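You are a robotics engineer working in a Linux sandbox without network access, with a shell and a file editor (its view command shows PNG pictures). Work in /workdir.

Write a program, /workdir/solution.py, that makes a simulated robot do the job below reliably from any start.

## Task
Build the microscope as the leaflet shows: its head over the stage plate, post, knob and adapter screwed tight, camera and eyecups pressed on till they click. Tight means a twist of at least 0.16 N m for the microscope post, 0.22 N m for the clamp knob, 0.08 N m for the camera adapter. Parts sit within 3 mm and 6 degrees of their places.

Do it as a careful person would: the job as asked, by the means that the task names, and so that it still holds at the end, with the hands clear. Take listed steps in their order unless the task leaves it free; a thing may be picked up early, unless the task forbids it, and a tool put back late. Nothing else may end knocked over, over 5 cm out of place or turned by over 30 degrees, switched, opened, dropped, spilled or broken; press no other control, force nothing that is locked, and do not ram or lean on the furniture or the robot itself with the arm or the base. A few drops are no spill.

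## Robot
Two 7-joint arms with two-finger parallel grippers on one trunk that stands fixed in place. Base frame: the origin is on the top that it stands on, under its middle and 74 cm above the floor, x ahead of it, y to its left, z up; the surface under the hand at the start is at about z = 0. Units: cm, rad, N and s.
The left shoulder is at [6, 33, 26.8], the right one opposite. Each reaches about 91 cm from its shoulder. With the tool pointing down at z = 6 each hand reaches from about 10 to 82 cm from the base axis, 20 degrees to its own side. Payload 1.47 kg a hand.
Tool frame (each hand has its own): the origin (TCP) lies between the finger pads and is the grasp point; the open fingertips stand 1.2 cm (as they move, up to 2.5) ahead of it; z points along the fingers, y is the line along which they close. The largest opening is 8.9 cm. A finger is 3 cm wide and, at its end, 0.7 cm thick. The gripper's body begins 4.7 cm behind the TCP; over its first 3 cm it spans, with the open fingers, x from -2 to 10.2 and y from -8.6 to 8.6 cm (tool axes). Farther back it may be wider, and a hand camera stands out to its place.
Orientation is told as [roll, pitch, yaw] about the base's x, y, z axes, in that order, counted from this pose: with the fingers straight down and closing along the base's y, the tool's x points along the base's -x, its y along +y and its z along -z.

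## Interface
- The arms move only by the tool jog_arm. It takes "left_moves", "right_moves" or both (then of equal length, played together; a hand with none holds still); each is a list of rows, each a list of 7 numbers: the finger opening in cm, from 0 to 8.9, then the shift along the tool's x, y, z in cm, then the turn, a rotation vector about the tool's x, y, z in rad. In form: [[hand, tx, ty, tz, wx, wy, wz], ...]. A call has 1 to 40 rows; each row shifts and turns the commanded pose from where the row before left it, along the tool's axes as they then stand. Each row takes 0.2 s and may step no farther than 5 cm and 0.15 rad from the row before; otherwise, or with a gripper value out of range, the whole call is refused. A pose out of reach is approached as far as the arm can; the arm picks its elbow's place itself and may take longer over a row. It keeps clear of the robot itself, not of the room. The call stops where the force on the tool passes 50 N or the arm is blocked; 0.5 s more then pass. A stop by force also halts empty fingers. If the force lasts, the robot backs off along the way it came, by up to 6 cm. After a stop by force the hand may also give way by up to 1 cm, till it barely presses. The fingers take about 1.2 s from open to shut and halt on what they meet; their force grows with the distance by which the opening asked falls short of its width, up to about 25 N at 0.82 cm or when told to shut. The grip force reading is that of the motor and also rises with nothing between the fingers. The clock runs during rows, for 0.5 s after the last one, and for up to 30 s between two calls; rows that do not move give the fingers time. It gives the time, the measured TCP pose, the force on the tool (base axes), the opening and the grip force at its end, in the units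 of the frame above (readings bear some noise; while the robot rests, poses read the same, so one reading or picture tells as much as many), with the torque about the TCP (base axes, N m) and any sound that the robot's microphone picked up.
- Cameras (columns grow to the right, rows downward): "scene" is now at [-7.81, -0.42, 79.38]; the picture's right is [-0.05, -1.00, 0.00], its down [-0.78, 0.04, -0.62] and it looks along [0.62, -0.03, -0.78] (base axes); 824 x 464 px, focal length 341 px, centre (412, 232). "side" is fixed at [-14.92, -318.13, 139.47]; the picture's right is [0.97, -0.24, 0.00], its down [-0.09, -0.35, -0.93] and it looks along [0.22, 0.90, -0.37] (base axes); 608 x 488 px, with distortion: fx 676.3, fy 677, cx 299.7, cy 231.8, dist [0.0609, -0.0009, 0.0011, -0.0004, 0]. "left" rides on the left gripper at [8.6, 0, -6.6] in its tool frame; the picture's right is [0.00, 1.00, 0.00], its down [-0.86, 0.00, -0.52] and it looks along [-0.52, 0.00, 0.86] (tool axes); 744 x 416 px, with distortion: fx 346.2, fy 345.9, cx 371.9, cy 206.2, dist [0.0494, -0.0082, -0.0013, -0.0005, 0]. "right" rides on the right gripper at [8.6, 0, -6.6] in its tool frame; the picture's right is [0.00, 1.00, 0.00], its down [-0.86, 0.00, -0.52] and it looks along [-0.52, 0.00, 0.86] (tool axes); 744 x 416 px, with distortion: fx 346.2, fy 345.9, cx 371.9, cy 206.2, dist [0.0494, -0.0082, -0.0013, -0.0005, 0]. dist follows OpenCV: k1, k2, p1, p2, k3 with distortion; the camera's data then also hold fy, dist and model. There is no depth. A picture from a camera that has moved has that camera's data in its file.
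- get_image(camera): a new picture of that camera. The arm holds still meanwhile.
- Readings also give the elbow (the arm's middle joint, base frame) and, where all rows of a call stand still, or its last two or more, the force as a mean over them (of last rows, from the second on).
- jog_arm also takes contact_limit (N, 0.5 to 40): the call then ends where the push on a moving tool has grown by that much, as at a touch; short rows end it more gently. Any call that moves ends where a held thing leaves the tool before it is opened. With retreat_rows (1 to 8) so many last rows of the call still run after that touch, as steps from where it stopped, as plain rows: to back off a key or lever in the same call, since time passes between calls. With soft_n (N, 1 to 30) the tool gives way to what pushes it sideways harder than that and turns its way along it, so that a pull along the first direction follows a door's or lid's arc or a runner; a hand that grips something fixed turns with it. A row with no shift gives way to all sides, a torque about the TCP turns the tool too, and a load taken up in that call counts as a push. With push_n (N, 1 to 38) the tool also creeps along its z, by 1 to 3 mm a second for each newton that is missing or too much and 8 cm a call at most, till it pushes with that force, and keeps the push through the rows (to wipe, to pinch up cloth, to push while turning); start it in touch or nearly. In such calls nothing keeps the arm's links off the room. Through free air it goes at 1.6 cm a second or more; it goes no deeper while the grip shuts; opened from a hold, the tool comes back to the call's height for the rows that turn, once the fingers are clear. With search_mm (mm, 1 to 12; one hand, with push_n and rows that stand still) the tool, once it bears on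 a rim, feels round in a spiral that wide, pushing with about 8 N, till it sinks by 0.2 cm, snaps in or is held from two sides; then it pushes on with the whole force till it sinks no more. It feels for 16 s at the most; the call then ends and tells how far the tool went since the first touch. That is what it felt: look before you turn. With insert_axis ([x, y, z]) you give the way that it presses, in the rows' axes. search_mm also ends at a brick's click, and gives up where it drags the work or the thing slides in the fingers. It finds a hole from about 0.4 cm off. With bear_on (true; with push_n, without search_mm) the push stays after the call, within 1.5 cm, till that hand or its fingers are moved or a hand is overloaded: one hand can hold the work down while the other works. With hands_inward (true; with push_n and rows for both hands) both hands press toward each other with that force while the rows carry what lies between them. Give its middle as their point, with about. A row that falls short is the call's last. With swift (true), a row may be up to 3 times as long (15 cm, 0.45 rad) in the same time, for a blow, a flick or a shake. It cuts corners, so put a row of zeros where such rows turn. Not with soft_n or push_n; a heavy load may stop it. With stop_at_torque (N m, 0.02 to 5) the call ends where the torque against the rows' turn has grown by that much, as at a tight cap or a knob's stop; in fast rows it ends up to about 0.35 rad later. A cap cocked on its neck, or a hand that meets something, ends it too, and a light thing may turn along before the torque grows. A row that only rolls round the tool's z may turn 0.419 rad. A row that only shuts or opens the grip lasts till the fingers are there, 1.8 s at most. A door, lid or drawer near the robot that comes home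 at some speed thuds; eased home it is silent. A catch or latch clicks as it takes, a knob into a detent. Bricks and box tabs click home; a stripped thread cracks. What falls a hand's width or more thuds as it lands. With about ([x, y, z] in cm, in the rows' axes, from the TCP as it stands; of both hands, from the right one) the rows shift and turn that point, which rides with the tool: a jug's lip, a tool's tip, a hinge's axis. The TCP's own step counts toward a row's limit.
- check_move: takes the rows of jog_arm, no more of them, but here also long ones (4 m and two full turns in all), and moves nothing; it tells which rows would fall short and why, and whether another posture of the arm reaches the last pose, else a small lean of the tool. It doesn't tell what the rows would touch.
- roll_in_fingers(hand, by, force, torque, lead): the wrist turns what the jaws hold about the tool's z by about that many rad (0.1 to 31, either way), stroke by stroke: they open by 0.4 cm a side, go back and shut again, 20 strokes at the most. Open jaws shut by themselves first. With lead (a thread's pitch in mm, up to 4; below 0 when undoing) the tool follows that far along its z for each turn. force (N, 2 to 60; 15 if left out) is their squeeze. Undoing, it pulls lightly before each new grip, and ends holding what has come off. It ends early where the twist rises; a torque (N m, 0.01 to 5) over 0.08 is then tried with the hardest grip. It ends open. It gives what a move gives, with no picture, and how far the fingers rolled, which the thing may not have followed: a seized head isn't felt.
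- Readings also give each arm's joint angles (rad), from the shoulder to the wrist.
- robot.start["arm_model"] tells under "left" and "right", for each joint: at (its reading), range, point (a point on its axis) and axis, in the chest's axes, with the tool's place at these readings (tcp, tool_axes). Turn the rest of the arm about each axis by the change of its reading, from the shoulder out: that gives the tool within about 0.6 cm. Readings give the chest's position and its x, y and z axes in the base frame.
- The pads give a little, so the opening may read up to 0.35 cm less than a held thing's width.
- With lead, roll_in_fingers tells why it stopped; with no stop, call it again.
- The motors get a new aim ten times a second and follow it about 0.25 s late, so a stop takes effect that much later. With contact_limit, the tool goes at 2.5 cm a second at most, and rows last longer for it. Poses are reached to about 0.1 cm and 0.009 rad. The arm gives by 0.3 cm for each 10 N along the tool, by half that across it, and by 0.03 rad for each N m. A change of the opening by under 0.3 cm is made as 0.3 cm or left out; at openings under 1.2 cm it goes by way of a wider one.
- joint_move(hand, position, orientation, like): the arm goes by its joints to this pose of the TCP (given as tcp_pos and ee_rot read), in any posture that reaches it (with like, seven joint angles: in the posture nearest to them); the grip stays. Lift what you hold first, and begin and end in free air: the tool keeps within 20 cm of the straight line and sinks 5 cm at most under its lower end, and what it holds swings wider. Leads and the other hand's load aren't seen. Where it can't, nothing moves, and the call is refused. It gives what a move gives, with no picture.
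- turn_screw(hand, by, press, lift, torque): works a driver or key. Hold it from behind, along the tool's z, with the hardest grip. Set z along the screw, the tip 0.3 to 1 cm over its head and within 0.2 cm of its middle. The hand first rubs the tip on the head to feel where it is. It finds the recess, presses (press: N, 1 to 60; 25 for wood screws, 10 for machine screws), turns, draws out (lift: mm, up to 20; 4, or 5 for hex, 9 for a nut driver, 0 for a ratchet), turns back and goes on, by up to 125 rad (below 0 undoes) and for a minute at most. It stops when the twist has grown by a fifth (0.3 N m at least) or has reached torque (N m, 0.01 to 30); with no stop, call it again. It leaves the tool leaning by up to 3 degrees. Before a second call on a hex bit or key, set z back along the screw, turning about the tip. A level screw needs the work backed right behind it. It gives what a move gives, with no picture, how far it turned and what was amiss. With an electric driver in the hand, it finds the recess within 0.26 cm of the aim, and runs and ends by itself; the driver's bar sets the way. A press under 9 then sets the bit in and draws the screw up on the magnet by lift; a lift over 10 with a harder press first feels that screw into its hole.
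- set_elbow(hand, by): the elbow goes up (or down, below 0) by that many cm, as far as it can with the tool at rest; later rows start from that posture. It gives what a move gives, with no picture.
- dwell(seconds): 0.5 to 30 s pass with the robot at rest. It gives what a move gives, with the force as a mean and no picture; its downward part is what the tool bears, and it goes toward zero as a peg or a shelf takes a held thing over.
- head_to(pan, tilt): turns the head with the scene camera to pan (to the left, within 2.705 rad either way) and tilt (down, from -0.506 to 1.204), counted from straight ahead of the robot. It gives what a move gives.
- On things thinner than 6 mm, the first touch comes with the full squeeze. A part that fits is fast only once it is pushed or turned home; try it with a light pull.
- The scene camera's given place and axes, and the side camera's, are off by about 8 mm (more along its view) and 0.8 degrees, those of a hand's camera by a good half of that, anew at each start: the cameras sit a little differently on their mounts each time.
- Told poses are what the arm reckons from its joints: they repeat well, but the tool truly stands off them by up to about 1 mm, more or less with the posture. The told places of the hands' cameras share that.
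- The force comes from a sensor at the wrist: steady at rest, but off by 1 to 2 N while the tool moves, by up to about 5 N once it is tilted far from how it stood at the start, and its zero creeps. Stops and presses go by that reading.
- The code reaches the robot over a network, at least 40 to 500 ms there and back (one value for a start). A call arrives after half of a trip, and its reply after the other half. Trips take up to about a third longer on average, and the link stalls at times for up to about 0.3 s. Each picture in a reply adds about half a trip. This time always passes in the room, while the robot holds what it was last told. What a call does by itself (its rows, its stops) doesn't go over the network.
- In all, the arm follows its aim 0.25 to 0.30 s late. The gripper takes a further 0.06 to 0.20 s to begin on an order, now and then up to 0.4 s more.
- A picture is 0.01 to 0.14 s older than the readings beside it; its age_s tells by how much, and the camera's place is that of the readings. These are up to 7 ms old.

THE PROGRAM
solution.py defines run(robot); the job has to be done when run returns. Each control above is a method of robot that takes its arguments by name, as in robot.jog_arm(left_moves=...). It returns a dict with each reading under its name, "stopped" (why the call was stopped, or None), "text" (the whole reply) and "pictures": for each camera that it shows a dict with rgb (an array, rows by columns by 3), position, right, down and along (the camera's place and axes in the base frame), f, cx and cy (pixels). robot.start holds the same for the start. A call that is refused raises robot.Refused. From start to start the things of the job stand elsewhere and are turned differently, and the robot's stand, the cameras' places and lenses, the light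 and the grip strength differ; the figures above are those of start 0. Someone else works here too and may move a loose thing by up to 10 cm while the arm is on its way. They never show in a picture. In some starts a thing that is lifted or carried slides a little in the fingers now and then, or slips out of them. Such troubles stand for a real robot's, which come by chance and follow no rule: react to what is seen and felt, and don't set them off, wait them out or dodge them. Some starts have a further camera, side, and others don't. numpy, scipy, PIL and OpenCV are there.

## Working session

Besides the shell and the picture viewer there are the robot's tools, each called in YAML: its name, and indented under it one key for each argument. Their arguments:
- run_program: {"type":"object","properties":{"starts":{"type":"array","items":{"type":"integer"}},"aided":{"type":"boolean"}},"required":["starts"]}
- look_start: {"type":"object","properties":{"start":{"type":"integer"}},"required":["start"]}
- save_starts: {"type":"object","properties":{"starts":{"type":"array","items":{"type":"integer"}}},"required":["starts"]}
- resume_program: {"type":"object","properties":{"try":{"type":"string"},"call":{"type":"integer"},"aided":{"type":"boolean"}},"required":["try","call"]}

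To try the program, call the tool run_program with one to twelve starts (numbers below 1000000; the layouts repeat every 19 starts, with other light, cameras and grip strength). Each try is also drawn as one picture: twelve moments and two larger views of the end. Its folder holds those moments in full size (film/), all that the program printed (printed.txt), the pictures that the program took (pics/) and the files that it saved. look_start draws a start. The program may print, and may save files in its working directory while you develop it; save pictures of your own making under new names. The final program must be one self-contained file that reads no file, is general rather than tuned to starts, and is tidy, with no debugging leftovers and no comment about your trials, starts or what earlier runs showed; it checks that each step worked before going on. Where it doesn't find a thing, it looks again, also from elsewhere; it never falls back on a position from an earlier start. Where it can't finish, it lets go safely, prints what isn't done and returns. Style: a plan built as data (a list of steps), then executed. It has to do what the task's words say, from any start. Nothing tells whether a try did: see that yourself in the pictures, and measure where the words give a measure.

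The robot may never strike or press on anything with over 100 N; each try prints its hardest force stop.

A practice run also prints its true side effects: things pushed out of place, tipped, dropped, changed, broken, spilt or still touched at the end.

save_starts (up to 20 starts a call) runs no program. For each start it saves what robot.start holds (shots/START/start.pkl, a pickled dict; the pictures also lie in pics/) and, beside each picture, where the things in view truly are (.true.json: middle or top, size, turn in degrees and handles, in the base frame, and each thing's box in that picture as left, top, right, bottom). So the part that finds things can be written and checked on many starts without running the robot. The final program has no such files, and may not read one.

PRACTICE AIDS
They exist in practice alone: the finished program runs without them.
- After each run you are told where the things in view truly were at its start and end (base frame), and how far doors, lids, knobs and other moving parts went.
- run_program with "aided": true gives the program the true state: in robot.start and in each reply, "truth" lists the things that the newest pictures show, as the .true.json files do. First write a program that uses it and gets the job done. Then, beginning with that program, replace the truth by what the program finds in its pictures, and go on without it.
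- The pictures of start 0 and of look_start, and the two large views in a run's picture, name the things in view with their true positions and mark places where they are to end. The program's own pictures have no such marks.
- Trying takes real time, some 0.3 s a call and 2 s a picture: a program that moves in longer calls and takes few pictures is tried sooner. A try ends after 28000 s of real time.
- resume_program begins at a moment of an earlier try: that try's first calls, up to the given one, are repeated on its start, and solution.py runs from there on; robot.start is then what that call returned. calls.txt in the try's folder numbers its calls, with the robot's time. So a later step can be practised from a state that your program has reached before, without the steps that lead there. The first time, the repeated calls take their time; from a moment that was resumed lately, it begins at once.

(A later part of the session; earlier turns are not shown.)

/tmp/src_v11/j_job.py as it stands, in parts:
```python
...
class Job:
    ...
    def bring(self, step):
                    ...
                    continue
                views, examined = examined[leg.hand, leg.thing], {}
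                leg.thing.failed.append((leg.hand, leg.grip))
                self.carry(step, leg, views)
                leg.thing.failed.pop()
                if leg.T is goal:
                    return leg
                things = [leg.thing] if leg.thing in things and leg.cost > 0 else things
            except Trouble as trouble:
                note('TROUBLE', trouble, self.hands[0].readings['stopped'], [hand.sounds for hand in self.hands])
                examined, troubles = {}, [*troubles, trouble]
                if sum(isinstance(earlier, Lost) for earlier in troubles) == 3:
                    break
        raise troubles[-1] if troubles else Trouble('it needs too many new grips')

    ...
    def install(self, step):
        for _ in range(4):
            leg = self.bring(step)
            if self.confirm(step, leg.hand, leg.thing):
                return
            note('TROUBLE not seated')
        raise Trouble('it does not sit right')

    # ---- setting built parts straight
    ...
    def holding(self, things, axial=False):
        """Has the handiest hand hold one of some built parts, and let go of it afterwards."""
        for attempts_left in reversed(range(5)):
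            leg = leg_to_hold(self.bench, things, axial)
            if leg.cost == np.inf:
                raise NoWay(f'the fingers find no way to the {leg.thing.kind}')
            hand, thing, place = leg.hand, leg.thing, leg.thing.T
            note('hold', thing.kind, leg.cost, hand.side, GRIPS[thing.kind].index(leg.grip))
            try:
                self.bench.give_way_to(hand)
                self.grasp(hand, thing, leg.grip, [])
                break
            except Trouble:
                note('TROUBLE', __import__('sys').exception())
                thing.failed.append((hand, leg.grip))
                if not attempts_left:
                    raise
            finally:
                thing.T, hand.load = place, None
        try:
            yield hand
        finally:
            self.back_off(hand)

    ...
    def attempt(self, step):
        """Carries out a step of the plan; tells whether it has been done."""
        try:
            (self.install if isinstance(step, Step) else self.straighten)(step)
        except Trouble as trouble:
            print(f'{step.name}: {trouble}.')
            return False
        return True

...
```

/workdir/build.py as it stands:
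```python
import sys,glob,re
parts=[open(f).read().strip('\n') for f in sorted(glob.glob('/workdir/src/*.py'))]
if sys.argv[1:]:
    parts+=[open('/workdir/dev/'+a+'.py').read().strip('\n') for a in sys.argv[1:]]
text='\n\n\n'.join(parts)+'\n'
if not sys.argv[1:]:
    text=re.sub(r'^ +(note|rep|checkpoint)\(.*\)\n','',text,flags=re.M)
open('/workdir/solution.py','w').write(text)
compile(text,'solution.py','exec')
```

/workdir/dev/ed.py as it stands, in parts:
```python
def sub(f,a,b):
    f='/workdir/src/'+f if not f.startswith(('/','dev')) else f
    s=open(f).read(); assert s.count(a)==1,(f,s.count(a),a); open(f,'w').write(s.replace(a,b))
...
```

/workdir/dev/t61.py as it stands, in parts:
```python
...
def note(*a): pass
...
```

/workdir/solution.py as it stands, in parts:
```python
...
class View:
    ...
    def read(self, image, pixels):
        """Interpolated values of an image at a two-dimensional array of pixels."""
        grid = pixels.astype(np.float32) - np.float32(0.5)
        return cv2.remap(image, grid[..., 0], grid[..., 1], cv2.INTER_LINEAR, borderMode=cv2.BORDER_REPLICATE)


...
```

run_program:
  starts: [142,143,144,145,146,147]

```text
start 142: the program ran to its end; ended at 1375 s after 662 calls; force stops 0; side effects: none; picture: runs/046_start142/film.png
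truly, at the start (base frame, cm): stage plate middle [33.1, 35.8, 0.8], turned -29.0 degrees; spot lamp middle [62.3, -3.3, 1.2], turned 86.0 degrees; spot lamp middle [62.2, -24.5, 1.3], turned -37.0 degrees; spacer sleeve middle [56.3, -15.8, 6.2], turned 87.0 degrees; focus arm middle [40.9, -13.5, 3.7], turned 90.0 degrees; microscope head middle [40.2, -24.2, 6.6], turned 90.0 degrees; eyepiece middle [36.5, 21.5, 3.2], turned 90.0 degrees; eyepiece middle [42.7, 20.2, 3.2], turned -42.0 degrees; microscope post middle [46.3, 15.1, 2.4], turned 90.0 degrees; clamp knob middle [64.9, 7.5, 1.0], turned 138.0 degrees; eyecup middle [49.7, 21.5, 1.5], turned 90.0 degrees; eyecup middle [56.5, 21.5, 1.5], turned 90.0 degrees; camera adapter middle [54.6, 40.2, 1.9], turned 163.0 degrees; microscope camera middle [37.3, 26.9, 2.6], turned 17.0 degrees; microscope base middle [46.5, 2.0, 2.2], turned 90.0 degrees; work tray middle [46.5, 2.0, 1.1], turned 90.0 degrees
truly, at the end (base frame, cm): stage plate middle [47.0, 2.0, 2.7], turned 45.0 degrees; spot lamp middle [47.1, 6.9, 6.1], turned -90.0 degrees; spot lamp middle [47.1, -3.0, 6.1], turned 90.0 degrees; spacer sleeve middle [38.7, 2.0, 7.8], turned 101.0 degrees; focus arm middle [43.5, 2.0, 16.3], turned 90.0 degrees; microscope head middle [49.2, 1.9, 17.0], turned 89.0 degrees; eyepiece middle [54.3, -1.2, 22.3], turned -140.0 degrees; eyepiece middle [54.3, 5.0, 22.3], turned 81.0 degrees; microscope post middle [38.7, 1.9, 11.4], turned 71.0 degrees; clamp knob middle [38.7, 1.9, 20.2], turned 110.0 degrees; eyecup middle [56.2, -1.2, 24.2], turned 101.0 degrees; eyecup middle [56.2, 4.9, 24.2], turned 90.0 degrees; camera adapter middle [47.0, 1.9, 21.8], turned 163.0 degrees; microscope camera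 middle [47.0, 1.9, 24.8], turned 16.0 degrees
The microscope is built.

start 143: the program ran to its end; ended at 1670 s after 717 calls; force stops 0; side effects: none; picture: runs/046_start143/film.png
truly, at the start (base frame, cm): stage plate middle [35.6, 31.1, 0.9], turned -60.0 degrees; spot lamp middle [57.4, -28.9, 1.4], turned 161.0 degrees; spot lamp middle [67.3, -30.4, 1.2], turned 64.0 degrees; spacer sleeve middle [58.7, -11.9, 6.2], turned -166.0 degrees; focus arm middle [45.9, -13.5, 3.7], turned 90.0 degrees; microscope head middle [43.5, -25.0, 6.6], turned -168.0 degrees; eyepiece middle [41.5, 21.5, 3.2], turned 90.0 degrees; eyepiece middle [48.0, 21.5, 3.2], turned 90.0 degrees; microscope post middle [51.3, 15.1, 2.4], turned 90.0 degrees; clamp knob middle [68.3, 11.0, 1.0], turned -57.0 degrees; eyecup middle [54.7, 21.5, 1.5], turned 90.0 degrees; eyecup middle [61.5, 21.5, 1.5], turned 90.0 degrees; camera adapter middle [68.8, 3.1, 1.9], turned 107.0 degrees; microscope camera middle [52.3, 34.9, 2.4], turned -150.0 degrees; microscope base middle [51.5, 2.0, 2.2], turned 90.0 degrees; microscope leaflet middle [19.9, -3.6, 13.3], turned 81.0 degrees
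truly, at the end (base frame, cm): stage plate middle [52.0, 2.0, 2.7], turned -15.0 degrees; spot lamp middle [52.0, 7.0, 6.1], turned -90.0 degrees; spot lamp middle [52.1, -2.9, 6.1], turned 90.0 degrees; spacer sleeve middle [43.6, 2.0, 7.8], turned -107.0 degrees; focus arm middle [48.5, 2.0, 16.3], turned 90.0 degrees; microscope head middle [54.1, 2.0, 17.0], turned 91.0 degrees; eyepiece middle [59.3, -1.0, 22.4], turned 179.0 degrees; eyepiece middle [59.2, 5.2, 22.3], turned 143.0 degrees; microscope post middle [43.6, 2.0, 11.4], turned -124.0 degrees; clamp knob middle [43.6, 2.0, 20.2], turned -139.0 degrees; eyecup middle [61.3, -1.0, 24.2], turned 72.0 degrees; eyecup middle [61.1, 5.2, 24.2], turned 91.0 degrees; camera adapter middle [51.9, 2.0, 21.8], turned 107.0 degrees; microscope camera middle [51.9, 2.0, 24.8], turned 97.0 degrees
The microscope is built.

start 144: the program ran to its end; ended at 1549 s after 740 calls; force stops 0; side effects: none; picture: runs/046_start144/film.png
truly, at the start (base frame, cm): stage plate middle [32.5, 24.2, 0.4], turned -92.0 degrees; spot lamp middle [66.2, -12.0, 1.3], turned -138.0 degrees; spot lamp middle [67.5, -16.1, 1.4], turned -159.0 degrees; spacer sleeve middle [57.8, -11.1, 6.2], turned -18.0 degrees; focus arm middle [45.9, -13.5, 3.7], turned 90.0 degrees; microscope head middle [45.5, -25.4, 6.6], turned 174.0 degrees; eyepiece middle [41.5, 21.5, 3.2], turned 90.0 degrees; eyepiece middle [48.0, 21.5, 3.2], turned 90.0 degrees; microscope post middle [51.3, 15.1, 2.4], turned 90.0 degrees; clamp knob middle [61.3, 34.7, 1.5], turned 13.0 degrees; eyecup middle [54.7, 21.5, 1.5], turned 90.0 degrees; eyecup middle [60.5, 20.1, 1.5], turned -88.0 degrees; camera adapter middle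 [66.9, 12.1, 2.4], turned -60.0 degrees; microscope camera middle [50.0, 35.6, 2.3], turned -63.0 degrees; microscope leaflet middle [19.9, -3.5, 13.3], turned 79.0 degrees; microscope base middle [51.5, 2.0, 2.2], turned 90.0 degrees
truly, at the end (base frame, cm): stage plate middle [52.0, 2.0, 2.7], turned 102.0 degrees; spot lamp middle [52.0, 6.9, 6.1], turned -90.0 degrees; spot lamp middle [52.0, -3.0, 6.1], turned 90.0 degrees; spacer sleeve middle [43.6, 1.9, 7.8], turned 27.0 degrees; focus arm middle [48.4, 2.0, 16.3], turned 90.0 degrees; microscope head middle [54.1, 2.1, 17.0], turned 91.0 degrees; eyepiece middle [59.3, -1.0, 22.3], turned -155.0 degrees; eyepiece middle [59.2, 5.2, 22.3], turned 140.0 degrees; microscope post middle [43.6, 2.0, 11.4], turned -121.0 degrees; clamp knob middle [43.6, 2.0, 20.2], turned -152.0 degrees; eyecup middle [61.1, 5.2, 24.2], turned 92.0 degrees; eyecup middle [61.2, -1.0, 24.2], turned -110.0 degrees; camera adapter middle [51.9, 2.0, 21.8], turned 66.0 degrees; microscope camera middle [51.9, 2.0, 24.8], turned -176.0 degrees
The microscope is built.

start 145: the program ran to its end; ended at 1561 s after 723 calls; force stops 0; side effects: none; picture: runs/046_start145/film.png
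truly, at the start (base frame, cm): stage plate middle [50.8, 30.7, 0.8], turned 73.0 degrees; spot lamp middle [53.1, -29.0, 1.5], turned -57.0 degrees; spot lamp middle [67.5, -32.7, 1.4], turned -123.0 degrees; spacer sleeve middle [57.8, -16.8, 6.2], turned -39.0 degrees; focus arm middle [45.9, -18.5, 3.7], turned 90.0 degrees; microscope head middle [39.2, -32.6, 6.6], turned 151.0 degrees; eyepiece middle [41.5, 16.5, 3.2], turned 90.0 degrees; eyepiece middle [48.0, 16.5, 3.2], turned 90.0 degrees; microscope post middle [51.3, 10.1, 2.4], turned 90.0 degrees; clamp knob middle [55.2, 23.5, 1.7], turned 73.0 degrees; eyecup middle [54.7, 16.5, 1.5], turned 90.0 degrees; eyecup middle [61.5, 16.5, 1.5], turned 90.0 degrees; camera adapter middle [37.8, 22.9, 2.6], turned 51.0 degrees; microscope camera middle [69.9, 22.6, 1.9], turned -156.0 degrees; microscope base middle [51.5, -3.0, 2.2], turned 90.0 degrees; work tray middle [51.5, -3.0, 1.1], turned 90.0 degrees
truly, at the end (base frame, cm): stage plate middle [51.8, -3.1, 2.7], turned -33.0 degrees; spot lamp middle [51.8, -8.0, 6.1], turned 89.0 degrees; spot lamp middle [51.9, 1.9, 6.1], turned -91.0 degrees; spacer sleeve middle [43.5, -2.9, 7.8], turned -11.0 degrees; focus arm middle [48.3, -3.0, 16.3], turned 89.0 degrees; microscope head middle [54.0, -3.0, 17.0], turned 89.0 degrees; eyepiece middle [59.1, -6.2, 22.3], turned 53.0 degrees; eyepiece middle [59.2, 0.0, 22.3], turned -146.0 degrees; microscope post middle [43.5, -2.9, 11.4], turned -18.0 degrees; clamp knob middle [43.5, -2.9, 20.2], turned 24.0 degrees; eyecup middle [61.0, -6.2, 24.2], turned 78.0 degrees; eyecup middle [61.1, 0.0, 24.2], turned 89.0 degrees; camera adapter middle [51.8, -3.0, 21.8], turned 79.0 degrees; microscope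 camera middle [51.8, -3.0, 24.8], turned 174.0 degrees
truly, parts that move: postal box inner wall turns from 90 (shut) to 0 (open) degrees: 0 at the start, 0 to 0 on the way, 0 at the end; postal box wall top turns from 90 (shut) to 0 (open) degrees: -0 at the start, -0 to -0 on the way, -0 at the end; postal box front wall turns from 90 (shut) to 0 (open) degrees: -0 at the start, -0 to -0 on the way, -0 at the end
The microscope is built.

start 146: the program ran to its end; ended at 1689 s after 723 calls; force stops 0; side effects: none; picture: runs/046_start146/film.png
truly, at the start (base frame, cm): stage plate middle [37.9, 24.4, 1.0], turned 114.0 degrees; spot lamp middle [57.6, -34.5, 1.5], turned -174.0 degrees; spot lamp middle [67.6, -6.9, 0.8], turned 144.0 degrees; spacer sleeve middle [57.7, -23.8, 6.2], turned -125.0 degrees; focus arm middle [45.9, -23.5, 3.7], turned 90.0 degrees; microscope head middle [47.1, -36.5, 6.6], turned 90.0 degrees; eyepiece middle [42.4, 11.9, 3.2], turned 35.0 degrees; eyepiece middle [48.0, 11.5, 3.2], turned 90.0 degrees; microscope post middle [51.3, 5.2, 2.4], turned 90.0 degrees; clamp knob middle [50.8, 28.7, 1.0], turned 145.0 degrees; eyecup middle [54.7, 11.5, 1.5], turned 90.0 degrees; eyecup middle [61.5, 11.5, 1.5], turned 90.0 degrees; camera adapter middle [68.9, 16.0, 1.9], turned -141.0 degrees; microscope camera middle [61.0, 23.8, 2.6], turned 111.0 degrees; microscope leaflet middle [22.0, -1.2, 13.3], turned 92.0 degrees; microscope base middle [51.5, -8.0, 2.2], turned 90.0 degrees
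truly, at the end (base frame, cm): stage plate middle [52.1, -8.0, 2.7], turned -5.0 degrees; spot lamp middle [52.0, -13.0, 6.1], turned 90.0 degrees; spot lamp middle [52.0, -3.1, 6.1], turned -90.0 degrees; spacer sleeve middle [43.6, -8.0, 7.8], turned -80.0 degrees; focus arm middle [48.5, -8.0, 16.3], turned 90.0 degrees; microscope head middle [54.2, -8.0, 17.0], turned 90.0 degrees; eyepiece middle [59.3, -11.1, 22.3], turned -29.0 degrees; eyepiece middle [59.3, -4.9, 22.3], turned 99.0 degrees; microscope post middle [43.6, -8.1, 11.4], turned 87.0 degrees; clamp knob middle [43.6, -8.1, 20.2], turned 127.0 degrees; eyecup middle [61.2, -11.1, 24.2], turned 116.0 degrees; eyecup middle [61.2, -4.9, 24.2], turned 84.0 degrees; camera adapter middle [52.0, -8.0, 21.8], turned -126.0 degrees; microscope camera middle [52.0, -8.0, 24.8], turned -144.0 degrees
The microscope is built.

start 147: the program ran to its end; ended at 1521 s after 695 calls; force stops 0; side effects: none; picture: runs/046_start147/film.png
truly, at the start (base frame, cm): stage plate middle [39.4, 33.7, 1.1], turned -28.0 degrees; spot lamp middle [37.4, -26.1, 1.5], turned 141.0 degrees; spot lamp middle [71.2, 7.9, 0.9], turned 133.0 degrees; spacer sleeve middle [59.2, -11.5, 6.2], turned -170.0 degrees; focus arm middle [45.9, -13.5, 3.7], turned 90.0 degrees; microscope head middle [47.1, -30.3, 6.6], turned 37.0 degrees; eyepiece middle [41.5, 21.5, 3.2], turned 90.0 degrees; eyepiece middle [48.0, 21.5, 3.2], turned 90.0 degrees; microscope post middle [51.2, 15.2, 2.4], turned 90.0 degrees; clamp knob middle [68.3, 20.3, 1.0], turned 106.0 degrees; eyecup middle [54.4, 20.1, 1.5], turned -172.0 degrees; eyecup middle [61.5, 21.5, 1.5], turned 90.0 degrees; camera adapter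 middle [54.3, 40.8, 1.9], turned -60.0 degrees; microscope camera middle [68.6, 29.5, 1.9], turned -161.0 degrees; microscope base middle [51.5, 2.0, 2.2], turned 90.0 degrees; work tray middle [51.5, 2.0, 1.1], turned 90.0 degrees
truly, at the end (base frame, cm): stage plate middle [52.0, 2.0, 2.7], turned -59.0 degrees; spot lamp middle [52.1, 7.0, 6.1], turned -90.0 degrees; spot lamp middle [52.1, -2.9, 6.1], turned 90.0 degrees; spacer sleeve middle [43.7, 2.0, 7.8], turned -140.0 degrees; focus arm middle [48.5, 2.0, 16.3], turned 90.0 degrees; microscope head middle [54.2, 2.0, 17.0], turned 90.0 degrees; eyepiece middle [59.3, -1.0, 22.3], turned -157.0 degrees; eyepiece middle [59.3, 5.2, 22.3], turned 155.0 degrees; microscope post middle [43.6, 2.0, 11.4], turned 120.0 degrees; clamp knob middle [43.7, 2.0, 20.2], turned 41.0 degrees; eyecup middle [61.2, -1.0, 24.2], turned -166.0 degrees; eyecup middle [61.2, 5.2, 24.2], turned 91.0 degrees; camera adapter middle [52.0, 2.0, 21.8], turned -75.0 degrees; microscope camera middle [52.0, 2.0, 24.8], turned 170.0 degrees
The microscope is built.
```

```bash
cd /workdir; ls runs/046_start142; grep -n "roll_in" runs/046_start142/calls.txt | cut -c1-330 | head -12; grep -ciE "snap|heard" runs/046_start142/calls.txt; tail -3 runs/046_start142/calls.txt | cut -c1-200
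```

```text
calls.txt
film
film.png
pics
printed.txt
solution.py
279:279 550.0 s roll_in_fingers
280:280 573.6 s roll_in_fingers
378:378 779.2 s roll_in_fingers
379:379 846.1 s roll_in_fingers
380:380 894.2 s roll_in_fingers
442:442 1036.5 s roll_in_fingers
0
660 1369.7 s get_image
661 1372.4 s joint_move
662 1374.5 s joint_move
```

View /workdir/runs/046_start145/film.png

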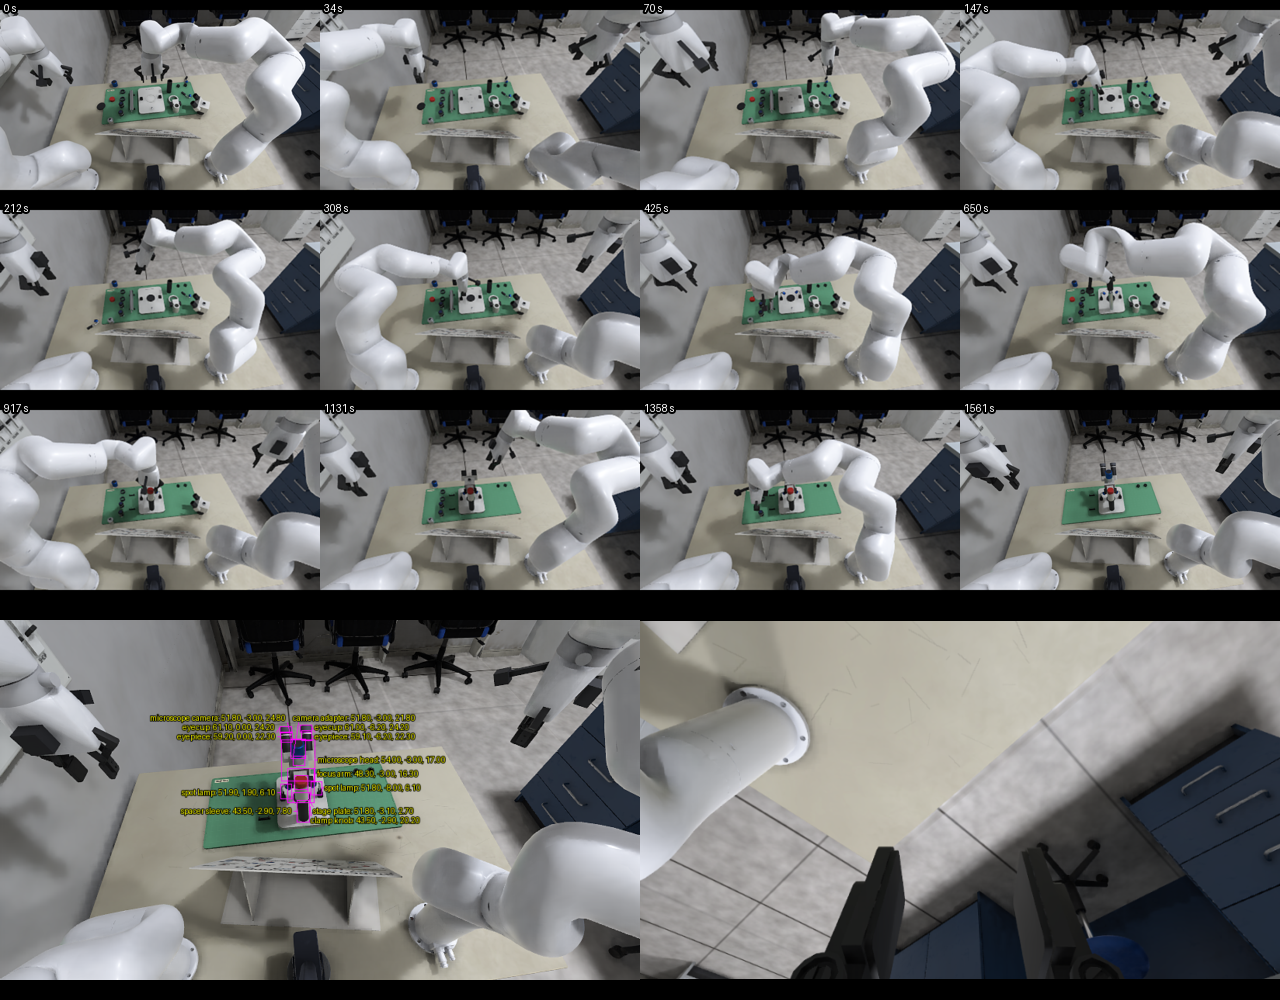

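```bash
cd /workdir && python3 - <<'E'
exec(open('/workdir/dev/ed.py').read())
f='j_job.py'
sub(f,"""                examined, troubles = {}, [*troubles, trouble]
""","""                print(f'Setback with the {step.name}: {trouble}.')
                examined, troubles = {}, [*troubles, trouble]
""")
sub(f,"""            note('TROUBLE not seated')
""","""            note('TROUBLE not seated')
            print(f'Setback with the {step.name}: it does not sit right.')
""")
sub(f,"""            except Trouble:
                note('TROUBLE', __import__('sys').exception())
""","""            except Trouble as trouble:
                note('TROUBLE', trouble)
                print(f'Setback with the {thing.kind}: {trouble}.')
""")
sub(f,"print(f'{step.name}: {trouble}.')","print(f'Given up on the {step.name}: {trouble}.')")
E
python3 build.py && python3 dev/lint.py; sed -n 1,20p solution.py; md5sum solution.py; cp solution.py /tmp/solution_v12.py; rm -rf /tmp/src_v12; cp -r src /tmp/src_v12
```

```text
unused global _
UNDEFINED move {'stride'}
2508 lines; 0 over 120
"""Builds the stereo microscope that the leaflet shows, step by step.

Every part has a solid model. The models are fitted to the edges in the hand cameras' pictures, and the
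same solids keep the arms clear of things. Lengths are in cm, angles in rad, poses are 4x4 matrices.
"""
import math
from contextlib import contextmanager, suppress
from dataclasses import dataclass, field
from functools import cache
from itertools import islice, product

import cv2
import numpy as np
from scipy.sparse.csgraph import shortest_path
from scipy.spatial import ConvexHull
from scipy.spatial.transform import Rotation

# ---------------------------------------------------------------- geometry

PI = math.pi
79f723d09ee9d7ca851f91da3f640309  solution.py
```

run_program:
  starts: [148,149,150,151,152,153]

```text
start 148: the program ran to its end; ended at 135 s after 63 calls; force stops 0; side effects: none; picture: runs/047_start148/film.png
truly, at the start (base frame, cm): stage plate middle [24.8, 35.3, 0.4], turned -130.0 degrees; spot lamp middle [65.4, -6.8, 0.8], turned -157.0 degrees; spot lamp middle [28.3, -25.5, 0.8], turned -26.0 degrees; spacer sleeve middle [52.0, -13.5, 6.2], turned -1.0 degrees; focus arm middle [40.9, -13.5, 3.7], turned 90.0 degrees; microscope head middle [40.2, -24.2, 6.6], turned 90.0 degrees; eyepiece middle [36.5, 21.5, 3.2], turned 90.0 degrees; eyepiece middle [43.0, 21.5, 3.2], turned 90.0 degrees; microscope post middle [46.3, 15.2, 2.4], turned 90.0 degrees; clamp knob middle [38.7, 36.7, 1.0], turned 136.0 degrees; eyecup middle [49.7, 21.5, 1.5], turned 90.0 degrees; eyecup middle [56.5, 21.5, 1.5], turned 90.0 degrees; camera adapter middle [61.9, 27.2, 2.4], turned -56.0 degrees; microscope camera middle [64.1, 17.6, 1.9], turned -9.0 degrees; microscope base middle [46.5, 2.0, 2.2], turned 90.0 degrees; work tray middle [46.5, 2.0, 1.1], turned 90.0 degrees
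truly, at the end (base frame, cm): stage plate middle [24.8, 35.3, 0.4], turned -130.0 degrees; spot lamp middle [65.4, -6.8, 0.8], turned -157.0 degrees; spot lamp middle [28.3, -25.5, 0.8], turned -26.0 degrees; spacer sleeve middle [52.0, -13.5, 6.2], turned -1.0 degrees; focus arm middle [40.9, -13.5, 3.7], turned 90.0 degrees; microscope head middle [40.2, -24.2, 6.6], turned 90.0 degrees; eyepiece middle [36.5, 21.5, 3.2], turned 90.0 degrees; eyepiece middle [43.0, 21.5, 3.2], turned 90.0 degrees; microscope post middle [46.3, 15.2, 2.4], turned 90.0 degrees; clamp knob middle [38.7, 36.7, 1.0], turned 136.0 degrees; eyecup middle [49.7, 21.5, 1.5], turned 90.0 degrees; eyecup middle [56.5, 21.5, 1.5], turned 90.0 degrees; camera adapter middle [61.9, 27.2, 2.4], turned -56.0 degrees; microscope camera middle [64.1, 17.6, 1.9], turned -9.0 degrees
Setback with the stage plate: the fingers find no way to it.
Setback with the stage plate: the fingers find no way to it.
Setback with the stage plate: the fingers find no way to it.
Given up on the stage plate: the fingers find no way to it.
Not done: stage plate, left lamp, right lamp, post, sleeve, focus arm, clamp knob, focus arm over the stage, head, camera adapter, camera, left eyepiece, right eyepiece, head straight, left eyecup, right eyecup, head straight at the end.

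start 149: the program ran to its end; ended at 1470 s after 670 calls; force stops 0; side effects: none; picture: runs/047_start149/film.png
truly, at the start (base frame, cm): stage plate middle [32.0, 29.9, 0.4], turned -40.0 degrees; spot lamp middle [70.5, -6.2, 0.8], turned 166.0 degrees; spot lamp middle [66.1, 9.0, 1.5], turned 137.0 degrees; spacer sleeve middle [61.5, -13.5, 6.2], turned 90.0 degrees; focus arm middle [45.9, -13.5, 3.7], turned 90.0 degrees; microscope head middle [41.6, -25.5, 6.6], turned -175.0 degrees; eyepiece middle [39.6, 20.9, 3.2], turned 82.0 degrees; eyepiece middle [48.0, 21.5, 3.2], turned 90.0 degrees; microscope post middle [51.3, 15.2, 2.4], turned 90.0 degrees; clamp knob middle [60.3, 40.2, 1.0], turned 92.0 degrees; eyecup middle [54.7, 21.5, 1.5], turned 90.0 degrees; eyecup middle [63.2, 22.0, 1.5], turned 59.0 degrees; camera adapter middle [70.0, 22.2, 1.9], turned -15.0 degrees; microscope camera middle [49.3, 38.8, 1.9], turned -163.0 degrees; microscope leaflet middle [20.2, -4.5, 13.3], turned 95.0 degrees; microscope base middle [51.5, 2.0, 2.2], turned 90.0 degrees
truly, at the end (base frame, cm): stage plate middle [52.0, 2.0, 2.7], turned -69.0 degrees; spot lamp middle [52.0, -3.0, 6.1], turned 90.0 degrees; spot lamp middle [52.0, 6.9, 6.1], turned -90.0 degrees; spacer sleeve middle [43.6, 2.0, 7.8], turned 120.0 degrees; focus arm middle [48.5, 1.9, 16.3], turned 90.0 degrees; microscope head middle [54.1, 1.9, 17.0], turned 91.0 degrees; eyepiece middle [59.3, -1.0, 22.3], turned 173.0 degrees; eyepiece middle [59.2, 5.1, 22.4], turned 146.0 degrees; microscope post middle [43.6, 2.0, 11.4], turned -139.0 degrees; clamp knob middle [43.6, 2.0, 20.2], turned 78.0 degrees; eyecup middle [61.1, 5.2, 24.2],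 turned 92.0 degrees; eyecup middle [61.2, -1.0, 24.2], turned 40.0 degrees; camera adapter middle [51.9, 1.9, 21.8], turned 62.0 degrees; microscope camera middle [51.9, 1.9, 24.8], turned 155.0 degrees
The microscope is built.

start 150: the program ran to its end; ended at 1708 s after 722 calls; force stops 0; side effects: none; picture: runs/047_start150/film.png
truly, at the start (base frame, cm): stage plate middle [48.2, 22.7, 1.1], turned 168.0 degrees; spot lamp middle [69.3, -26.7, 1.1], turned 94.0 degrees; spot lamp middle [59.1, -31.8, 1.5], turned 175.0 degrees; spacer sleeve middle [55.8, -23.5, 6.2], turned 1.0 degrees; focus arm middle [45.9, -23.5, 3.7], turned 90.0 degrees; microscope head middle [39.7, -39.7, 6.6], turned 52.0 degrees; eyepiece middle [41.5, 11.5, 3.2], turned 90.0 degrees; eyepiece middle [48.0, 11.5, 3.2], turned 90.0 degrees; microscope post middle [51.3, 5.1, 2.4], turned 90.0 degrees; clamp knob middle [69.9, -7.6, 1.0], turned 166.0 degrees; eyecup middle [54.0, 10.9, 1.5], turned 99.0 degrees; eyecup middle [61.5, 11.5, 1.5], turned 90.0 degrees; camera adapter middle [54.9, 21.8, 2.6], turned -84.0 degrees; microscope camera middle [64.5, 19.9, 2.6], turned -22.0 degrees; microscope base middle [51.5, -8.0, 2.2], turned 90.0 degrees; work tray middle [51.5, -8.0, 1.1], turned 90.0 degrees
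truly, at the end (base frame, cm): stage plate middle [52.0, -8.0, 2.7], turned 138.0 degrees; spot lamp middle [52.1, -3.1, 6.1], turned -90.0 degrees; spot lamp middle [52.0, -13.0, 6.1], turned 90.0 degrees; spacer sleeve middle [43.6, -8.1, 7.8], turned 3.0 degrees; focus arm middle [48.5, -8.0, 16.3], turned 90.0 degrees; microscope head middle [54.2, -8.0, 17.0], turned 90.0 degrees; eyepiece middle [59.3, -11.2, 22.3], turned 115.0 degrees; eyepiece middle [59.4, -5.0, 22.3], turned 100.0 degrees; microscope post middle [43.7, -8.0, 11.4], turned 67.0 degrees; clamp knob middle [43.7, -8.0, 20.2], turned 40.0 degrees; eyecup middle [61.2, -5.0, 24.2], turned 109.0 degrees; eyecup middle [61.2, -11.2, 24.2], turned 116.0 degrees; camera adapter middle [52.0, -8.0, 21.8], turned -84.0 degrees; microscope camera middle [52.0, -8.0, 24.8], turned -52.0 degrees
The microscope is built.

start 151: the program ran to its end; ended at 1651 s after 676 calls; force stops 0; side effects: none; picture: runs/047_start151/film.png
truly, at the start (base frame, cm): stage plate middle [40.2, 19.9, 1.1], turned 106.0 degrees; spot lamp middle [71.1, -17.8, 0.8], turned 92.0 degrees; spot lamp middle [69.7, -2.1, 0.8], turned -56.0 degrees; spacer sleeve middle [58.2, -22.6, 6.2], turned 88.0 degrees; focus arm middle [45.9, -23.5, 3.7], turned 90.0 degrees; microscope head middle [43.1, -37.8, 6.6], turned -20.0 degrees; eyepiece middle [41.5, 11.5, 3.2], turned 90.0 degrees; eyepiece middle [48.0, 11.5, 3.2], turned 90.0 degrees; microscope post middle [51.3, 5.1, 2.4], turned 90.0 degrees; clamp knob middle [60.4, 19.1, 1.7], turned 142.0 degrees; eyecup middle [54.7, 11.5, 1.5], turned 90.0 degrees; eyecup middle [61.5, 11.5, 1.5], turned 90.0 degrees; camera adapter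 middle [56.6, 29.9, 1.9], turned 168.0 degrees; microscope camera middle [70.3, 15.1, 1.9], turned 120.0 degrees; microscope leaflet middle [22.7, -13.1, 13.3], turned 91.0 degrees; microscope base middle [51.5, -8.0, 2.2], turned 90.0 degrees
truly, at the end (base frame, cm): stage plate middle [51.9, -8.0, 2.7], turned 76.0 degrees; spot lamp middle [52.0, -13.0, 6.1], turned 90.0 degrees; spot lamp middle [52.0, -3.1, 6.1], turned -90.0 degrees; spacer sleeve middle [43.6, -7.9, 7.8], turned 73.0 degrees; focus arm middle [48.5, -8.0, 16.3], turned 89.0 degrees; microscope head middle [54.2, -8.0, 17.0], turned 91.0 degrees; eyepiece middle [59.3, -11.0, 22.3], turned 46.0 degrees; eyepiece middle [59.2, -4.8, 22.3], turned 101.0 degrees; microscope post middle [43.6, -8.0, 11.4], turned 70.0 degrees; clamp knob middle [43.6, -8.0, 20.2], turned 99.0 degrees; eyecup middle [61.2, -11.0, 24.2], turned 52.0 degrees; eyecup middle [61.1, -4.8, 24.2], turned 80.0 degrees; camera adapter middle [51.9, -8.0, 21.8], turned 179.0 degrees; microscope camera middle [51.9, -8.0, 24.8], turned 47.0 degrees
The microscope is built.

start 152: the program ran to its end; ended at 1382 s after 664 calls; force stops 0; side effects: none; picture: runs/047_start152/film.png
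truly, at the start (base frame, cm): stage plate middle [67.4, 12.9, 0.9], turned -157.0 degrees; spot lamp middle [68.2, -27.0, 0.9], turned -13.0 degrees; spot lamp middle [60.7, -39.5, 1.2], turned 28.0 degrees; spacer sleeve middle [59.1, -22.6, 6.2], turned -30.0 degrees; focus arm middle [45.9, -23.5, 3.7], turned 90.0 degrees; microscope head middle [44.5, -36.9, 6.6], turned -65.0 degrees; eyepiece middle [40.3, 10.8, 3.2], turned -22.0 degrees; eyepiece middle [46.2, 10.5, 3.2], turned 128.0 degrees; microscope post middle [51.3, 5.1, 2.4], turned 90.0 degrees; clamp knob middle [68.4, 24.2, 1.0], turned 25.0 degrees; eyecup middle [54.7, 11.5, 1.5], turned 90.0 degrees; eyecup middle [60.2, 12.1, 1.5], turned 13.0 degrees; camera adapter middle [48.1, 18.5, 2.6], turned -3.0 degrees; microscope camera middle [52.1, 30.3, 1.9], turned 86.0 degrees; microscope base middle [51.5, -8.0, 2.2], turned 90.0 degrees; work tray middle [51.5, -8.0, 1.1], turned 90.0 degrees
truly, at the end (base frame, cm): stage plate middle [52.0, -8.0, 2.7], turned 159.0 degrees; spot lamp middle [52.0, -13.0, 6.1], turned 90.0 degrees; spot lamp middle [52.1, -3.1, 6.1], turned -90.0 degrees; spacer sleeve middle [43.6, -8.0, 7.8], turned -60.0 degrees; focus arm middle [48.5, -8.0, 16.3], turned 90.0 degrees; microscope head middle [54.2, -8.1, 17.0], turned 90.0 degrees; eyepiece middle [59.3, -11.2, 22.3], turned 31.0 degrees; eyepiece middle [59.3, -5.1, 22.3], turned 152.0 degrees; microscope post middle [43.6, -8.0, 11.4], turned 88.0 degrees; clamp knob middle [43.6, -8.0, 20.2], turned -31.0 degrees; eyecup middle [61.2, -11.2, 24.2], turned 115.0 degrees; eyecup middle [61.2, -5.1, 24.2], turned 11.0 degrees; camera adapter middle [52.0, -8.1, 21.8], turned 58.0 degrees;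 microscope camera middle [52.0, -8.1, 24.8], turned -47.0 degrees
The microscope is built.

start 153: the program ran to its end; ended at 1452 s after 657 calls; force stops 0; side effects: none; picture: runs/047_start153/film.png
truly, at the start (base frame, cm): stage plate middle [42.6, 41.4, 1.1], turned -178.0 degrees; spot lamp middle [70.0, -15.4, 0.8], turned -66.0 degrees; spot lamp middle [56.5, -11.7, 1.5], turned -142.0 degrees; spacer sleeve middle [60.3, -2.1, 6.2], turned -84.0 degrees; focus arm middle [45.9, -3.5, 3.7], turned 90.0 degrees; microscope head middle [43.9, -17.4, 6.6], turned 76.0 degrees; eyepiece middle [41.5, 31.5, 3.2], turned 90.0 degrees; eyepiece middle [48.0, 31.5, 3.2], turned 90.0 degrees; microscope post middle [51.3, 25.1, 2.4], turned 90.0 degrees; clamp knob middle [50.2, 52.4, 1.0], turned -83.0 degrees; eyecup middle [54.7, 31.5, 1.5], turned 90.0 degrees; eyecup middle [62.2, 32.2, 1.5], turned -11.0 degrees; camera adapter middle [60.7, 45.4, 2.3], turned -131.0 degrees; microscope camera middle [69.7, 23.0, 1.9], turned -49.0 degrees; microscope leaflet middle [21.7, 1.9, 13.3], turned 96.0 degrees; microscope base middle [51.5, 12.0, 2.2], turned 90.0 degrees
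truly, at the end (base frame, cm): stage plate middle [52.0, 12.0, 2.7], turned 137.0 degrees; spot lamp middle [52.1, 16.9, 6.1], turned -90.0 degrees; spot lamp middle [52.0, 7.0, 6.1], turned 90.0 degrees; spacer sleeve middle [43.7, 12.0, 7.8], turned -9.0 degrees; focus arm middle [48.5, 11.9, 16.3], turned 89.0 degrees; microscope head middle [54.2, 11.9, 17.0], turned 91.0 degrees; eyepiece middle [59.2, 15.2, 22.3], turned 67.0 degrees; eyepiece middle [59.4, 9.0, 22.4], turned 42.0 degrees; microscope post middle [43.6, 12.0, 11.4], turned 148.0 degrees; clamp knob middle [43.6, 12.0, 20.2], turned -111.0 degrees; eyecup middle [61.4, 9.0, 24.2], turned 71.0 degrees; eyecup middle [61.1, 15.2, 24.2], turned -34.0 degrees; camera adapter middle [51.9, 11.9, 21.8], turned 55.0 degrees; microscope camera middle [51.9, 11.9, 24.8], turned -78.0 degrees
Setback with the clamp knob: the fingers missed the knob.
The microscope is built.
```

View /workdir/runs/047_start148/film.png

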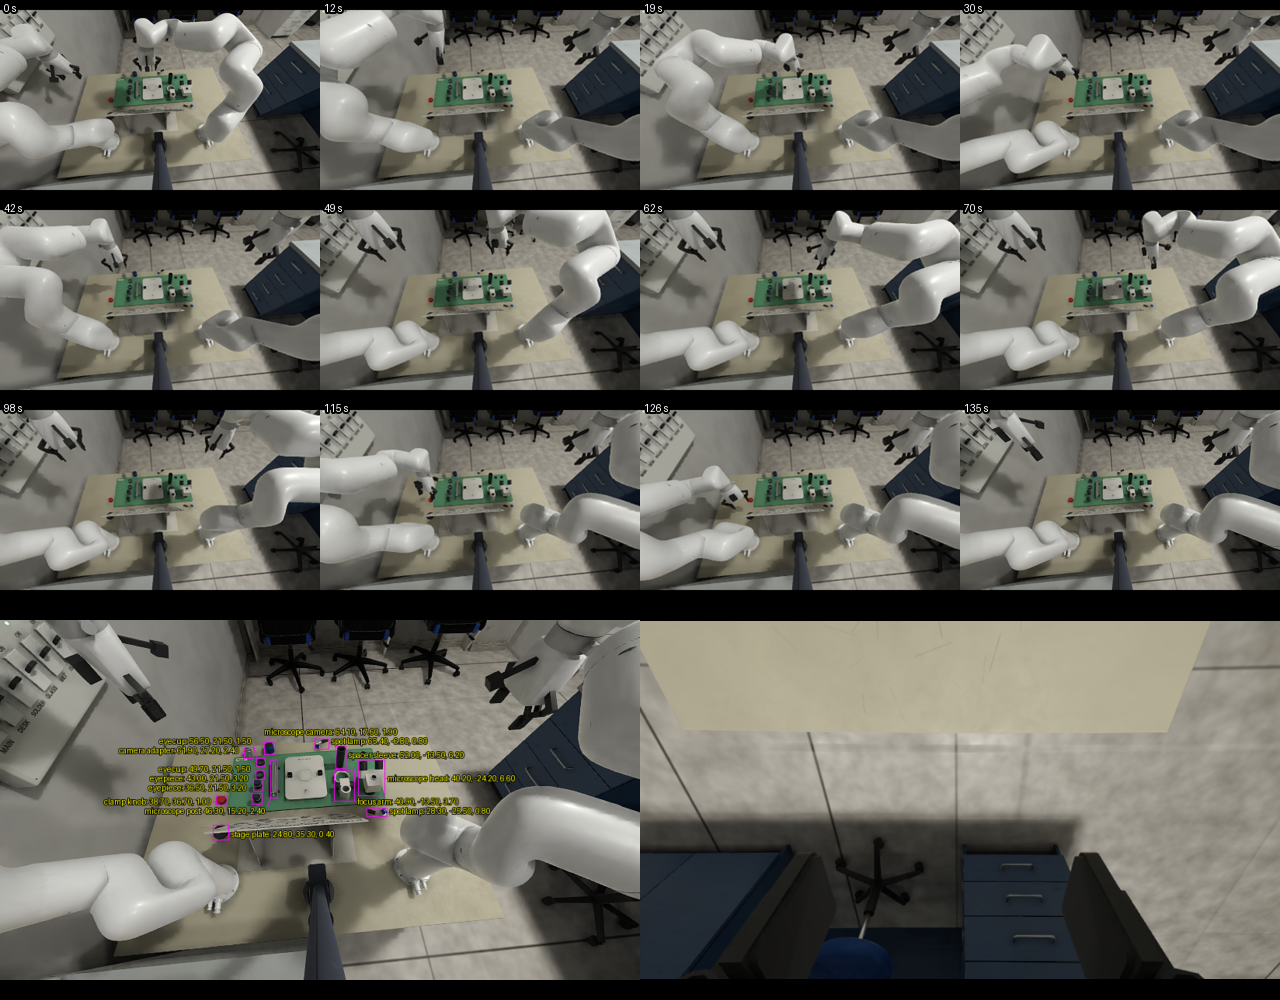

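```bash
cd /workdir; ls shots | tr '\n' ' '; cat dev/t8.py; cat tools.py | head -40; cat dev/mock.py | head -50
```

```text
0 1 10 11 12 13 14 15 16 17 18 2 3 4 5 6 7 8 9 from env import *
import time
exec(open('dev/mock.py').read())
def world(s):
    r=Mock(load(s)); readings=dict(r.start); hands=[Hand(r,h,readings) for h in('left','right')]; bench=Bench(hands)
    run=[x for x in SURVEYS if start_of(x)%19==s]
    f=f'dev/world{s}.pkl'
    if not os.path.exists(f):
        if not run: return None
        hs,views,base,tr=survey_data(run[0]); V=views['left']+views['right']
        mat=shifted(pose(base[:3,3],spin(Z*yaw_of(base))),-Z*MAT_TOP); bench.things=[Thing('mat',mat)]
        ch=Chart(V,mat[:2,3]+(-30,-42),mat[:2,3]+(25,50),0.25,bench.ground)
        known=[Thing('base',base,True),Thing('leaflet',find_leaflet(V,mat)),Thing('fixtures',mat)]
        for kind in ['head','focus arm','sleeve','post','camera','knob','stage plate','eyepiece','eyepiece','adapter','lamp','lamp','eyecup','eyecup']:
            known.append(candidates(bench,ch,kind,usual_rests(kind),known)[0][1])
        pickle.dump([(t.kind,t.T) for t in bench.things+known],open(f,'wb'))
    bench.things=[Thing(k,T,k=='base') for k,T in pickle.load(open(f,'rb'))]; bench.set_room(bench.one('mat').T)
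    return bench
if __name__=='__main__':
  for s in map(int,sys.argv[1:]) if sys.argv[1:] else range(19):
    bench=world(s)
    if not bench: continue
    t0=time.time(); done={'base':bench.one('base')}; line=''
    for step in PLAN:
        goal=done[step.host].T@step.seat; lead=goal[:3,2]*(step.depth+1.5); grips=GRIPS[step.kind]; best=None
        for th in bench.all(step.kind):
            if th.built: continue
            A=grip_costs(bench,th,[th.T],Z*LIFT,grips)[...,0]; C=grip_costs(bench,th,[goal],lead,grips)[...,0]
            if step.join=='screw' and step.kind!='post': C[[not g.axial for g in grips]]=np.inf
            c=A+C; g,h=np.unravel_index(c.argmin(),c.shape)
            if best is None or c[g,h]<best[0]: best=(c[g,h],th,g,h,A.min(),C.min())
        c,th,g,h,a,cc=best
        line+=f"{step.kind[:4]}:"+(f"{'LR'[h]}{np.degrees(np.arccos(-grips[g].T[2,2])):.0f}/{c:.1f} " if np.isfinite(c) else f"--({a:.1f},{cc:.1f}) ")
        th.T=goal; th.built=True; done[step.name]=th
    print(s,line,'%.0fs'%(time.time()-t0),flush=True)
import json, glob, pickle, numpy as np, cv2
from PIL import Image
def truth(s):
    out=[]
    for f in sorted(glob.glob(f'shots/{s}/pics/*.true.json')):
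        for t in json.load(open(f))['things']:
            k=(t['name'],tuple(t['centre']))
            if k not in [(o['name'],tuple(o['centre'])) for o in out]: out.append(t)
    return out
def montage(ims, cols, out, scale=1):
    h=max(i.shape[0] for i in ims); w=max(i.shape[1] for i in ims)
    rows=(len(ims)+cols-1)//cols
    M=np.zeros((rows*h,cols*w,3),np.uint8)
    for k,i in enumerate(ims):
        if i.ndim==2: i=np.dstack([i]*3)
        M[(k//cols)*h:(k//cols)*h+i.shape[0],(k%cols)*w:(k%cols)*w+i.shape[1]]=i
    if scale!=1: M=cv2.resize(M,None,fx=scale,fy=scale,interpolation=cv2.INTER_AREA if scale<1 else cv2.INTER_CUBIC)
    Image.fromarray(M).save(out)
def load(s): return pickle.load(open(f'shots/{s}/start.pkl','rb'))
# kinematic stand-in for the robot (no physics); pictures are blank
class Mock:
    class Refused(Exception): pass
    def __init__(s,start):
        s.start=start; s.st={k:v for k,v in start.items() if k not in('pictures',)}; s.arms={h:Arm(start,h) for h in('left','right')}; s.n=0; s.trace=[]
    def _set(s,h,q):
        T=s.arms[h].tools(q)[0]; s.st[h+'_joint angles']=list(q); s.st[h+'_tcp_pos']=list(T[:3,3]); s.st[h+'_ee_rot']=list(Rotation.from_matrix(T[:3,:3]@TOOL_DOWN).as_euler('xyz'))
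    def _rep(s,dt=1,stopped=None): s.n+=1; s.st['t']+=dt; return dict(s.st,stopped=stopped,text='')
    def joint_move(s,hand,position,orientation,like): s._set(hand,np.array(like)); return s._rep(2)
    def jog_arm(s,left_moves=None,right_moves=None,**k):
        for h,rows in(('left',left_moves),('right',right_moves)):
            if not rows: continue
            q=np.array(s.st[h+'_joint angles']); T=s.arms[h].tools(q)[0]
            for r in rows:
                T=T@pose(r[1:4],spin(r[4:])); qq,ok=s.arms[h].solve(T[None],q); q=qq[0]
                if not ok[0]: print('   MOCK: out of reach',h,T[:3,3],q)
            s._set(h,q); s.st[h+'_grip_width']=rows[-1][0]
        return s._rep(0.5+0.2*len(left_moves or right_moves))
    def get_image(s,camera):
        p=dict(s.start['pictures'][camera]); T=s.arms[camera].tools(np.array(s.st[camera+'_joint angles']))[0]@CAMERA_MOUNT
        p.update(position=T[:3,3],right=T[:3,0],down=T[:3,1],along=T[:3,2]); return dict(s._rep(0.1),pictures={camera:p})
```

save_starts:
  starts: [148,1001,1002,1003,1004,1005,1006,1007,1008,1009,1010,1011,1012,1013,1014,1015,1016,1017,1018,1019]

```text
shots/148: start.pkl, pics/000_scene.true.json, pics/000_right.true.json, pics/000_left.true.json, pics/000_side.true.json
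shots/1001: start.pkl, pics/000_scene.true.json, pics/000_right.true.json, pics/000_left.true.json, pics/000_side.true.json
shots/1002: start.pkl, pics/000_scene.true.json, pics/000_right.true.json, pics/000_left.true.json, pics/000_side.true.json
shots/1003: start.pkl, pics/000_scene.true.json, pics/000_right.true.json, pics/000_left.true.json, pics/000_side.true.json
shots/1004: start.pkl, pics/000_scene.true.json, pics/000_right.true.json, pics/000_left.true.json, pics/000_side.true.json
shots/1005: start.pkl, pics/000_scene.true.json, pics/000_right.true.json, pics/000_left.true.json, pics/000_side.true.json
shots/1006: start.pkl, pics/000_scene.true.json, pics/000_right.true.json, pics/000_left.true.json, pics/000_side.true.json
shots/1007: start.pkl, pics/000_scene.true.json, pics/000_right.true.json, pics/000_left.true.json, pics/000_side.true.json
shots/1008: start.pkl, pics/000_scene.true.json, pics/000_right.true.json, pics/000_left.true.json, pics/000_side.true.json
shots/1009: start.pkl, pics/000_scene.true.json, pics/000_right.true.json, pics/000_left.true.json, pics/000_side.true.json
shots/1010: start.pkl, pics/000_scene.true.json, pics/000_right.true.json, pics/000_left.true.json, pics/000_side.true.json
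shots/1011: start.pkl, pics/000_scene.true.json, pics/000_right.true.json, pics/000_left.true.json, pics/000_side.true.json
shots/1012: start.pkl, pics/000_scene.true.json, pics/000_right.true.json, pics/000_left.true.json, pics/000_side.true.json
shots/1013: start.pkl, pics/000_scene.true.json, pics/000_right.true.json, pics/000_left.true.json, pics/000_side.true.json
shots/1014: start.pkl, pics/000_scene.true.json, pics/000_right.true.json, pics/000_left.true.json, pics/000_side.true.json
shots/1015: start.pkl, pics/000_scene.true.json, pics/000_right.true.json, pics/000_left.true.json, pics/000_side.true.json
shots/1016: start.pkl, pics/000_scene.true.json, pics/000_right.true.json, pics/000_left.true.json, pics/000_side.true.json
shots/1017: start.pkl, pics/000_scene.true.json, pics/000_right.true.json, pics/000_left.true.json, pics/000_side.true.json
shots/1018: start.pkl, pics/000_scene.true.json, pics/000_right.true.json, pics/000_left.true.json, pics/000_side.true.json
shots/1019: start.pkl, pics/000_scene.true.json, pics/000_right.true.json, pics/000_left.true.json, pics/000_side.true.json
```

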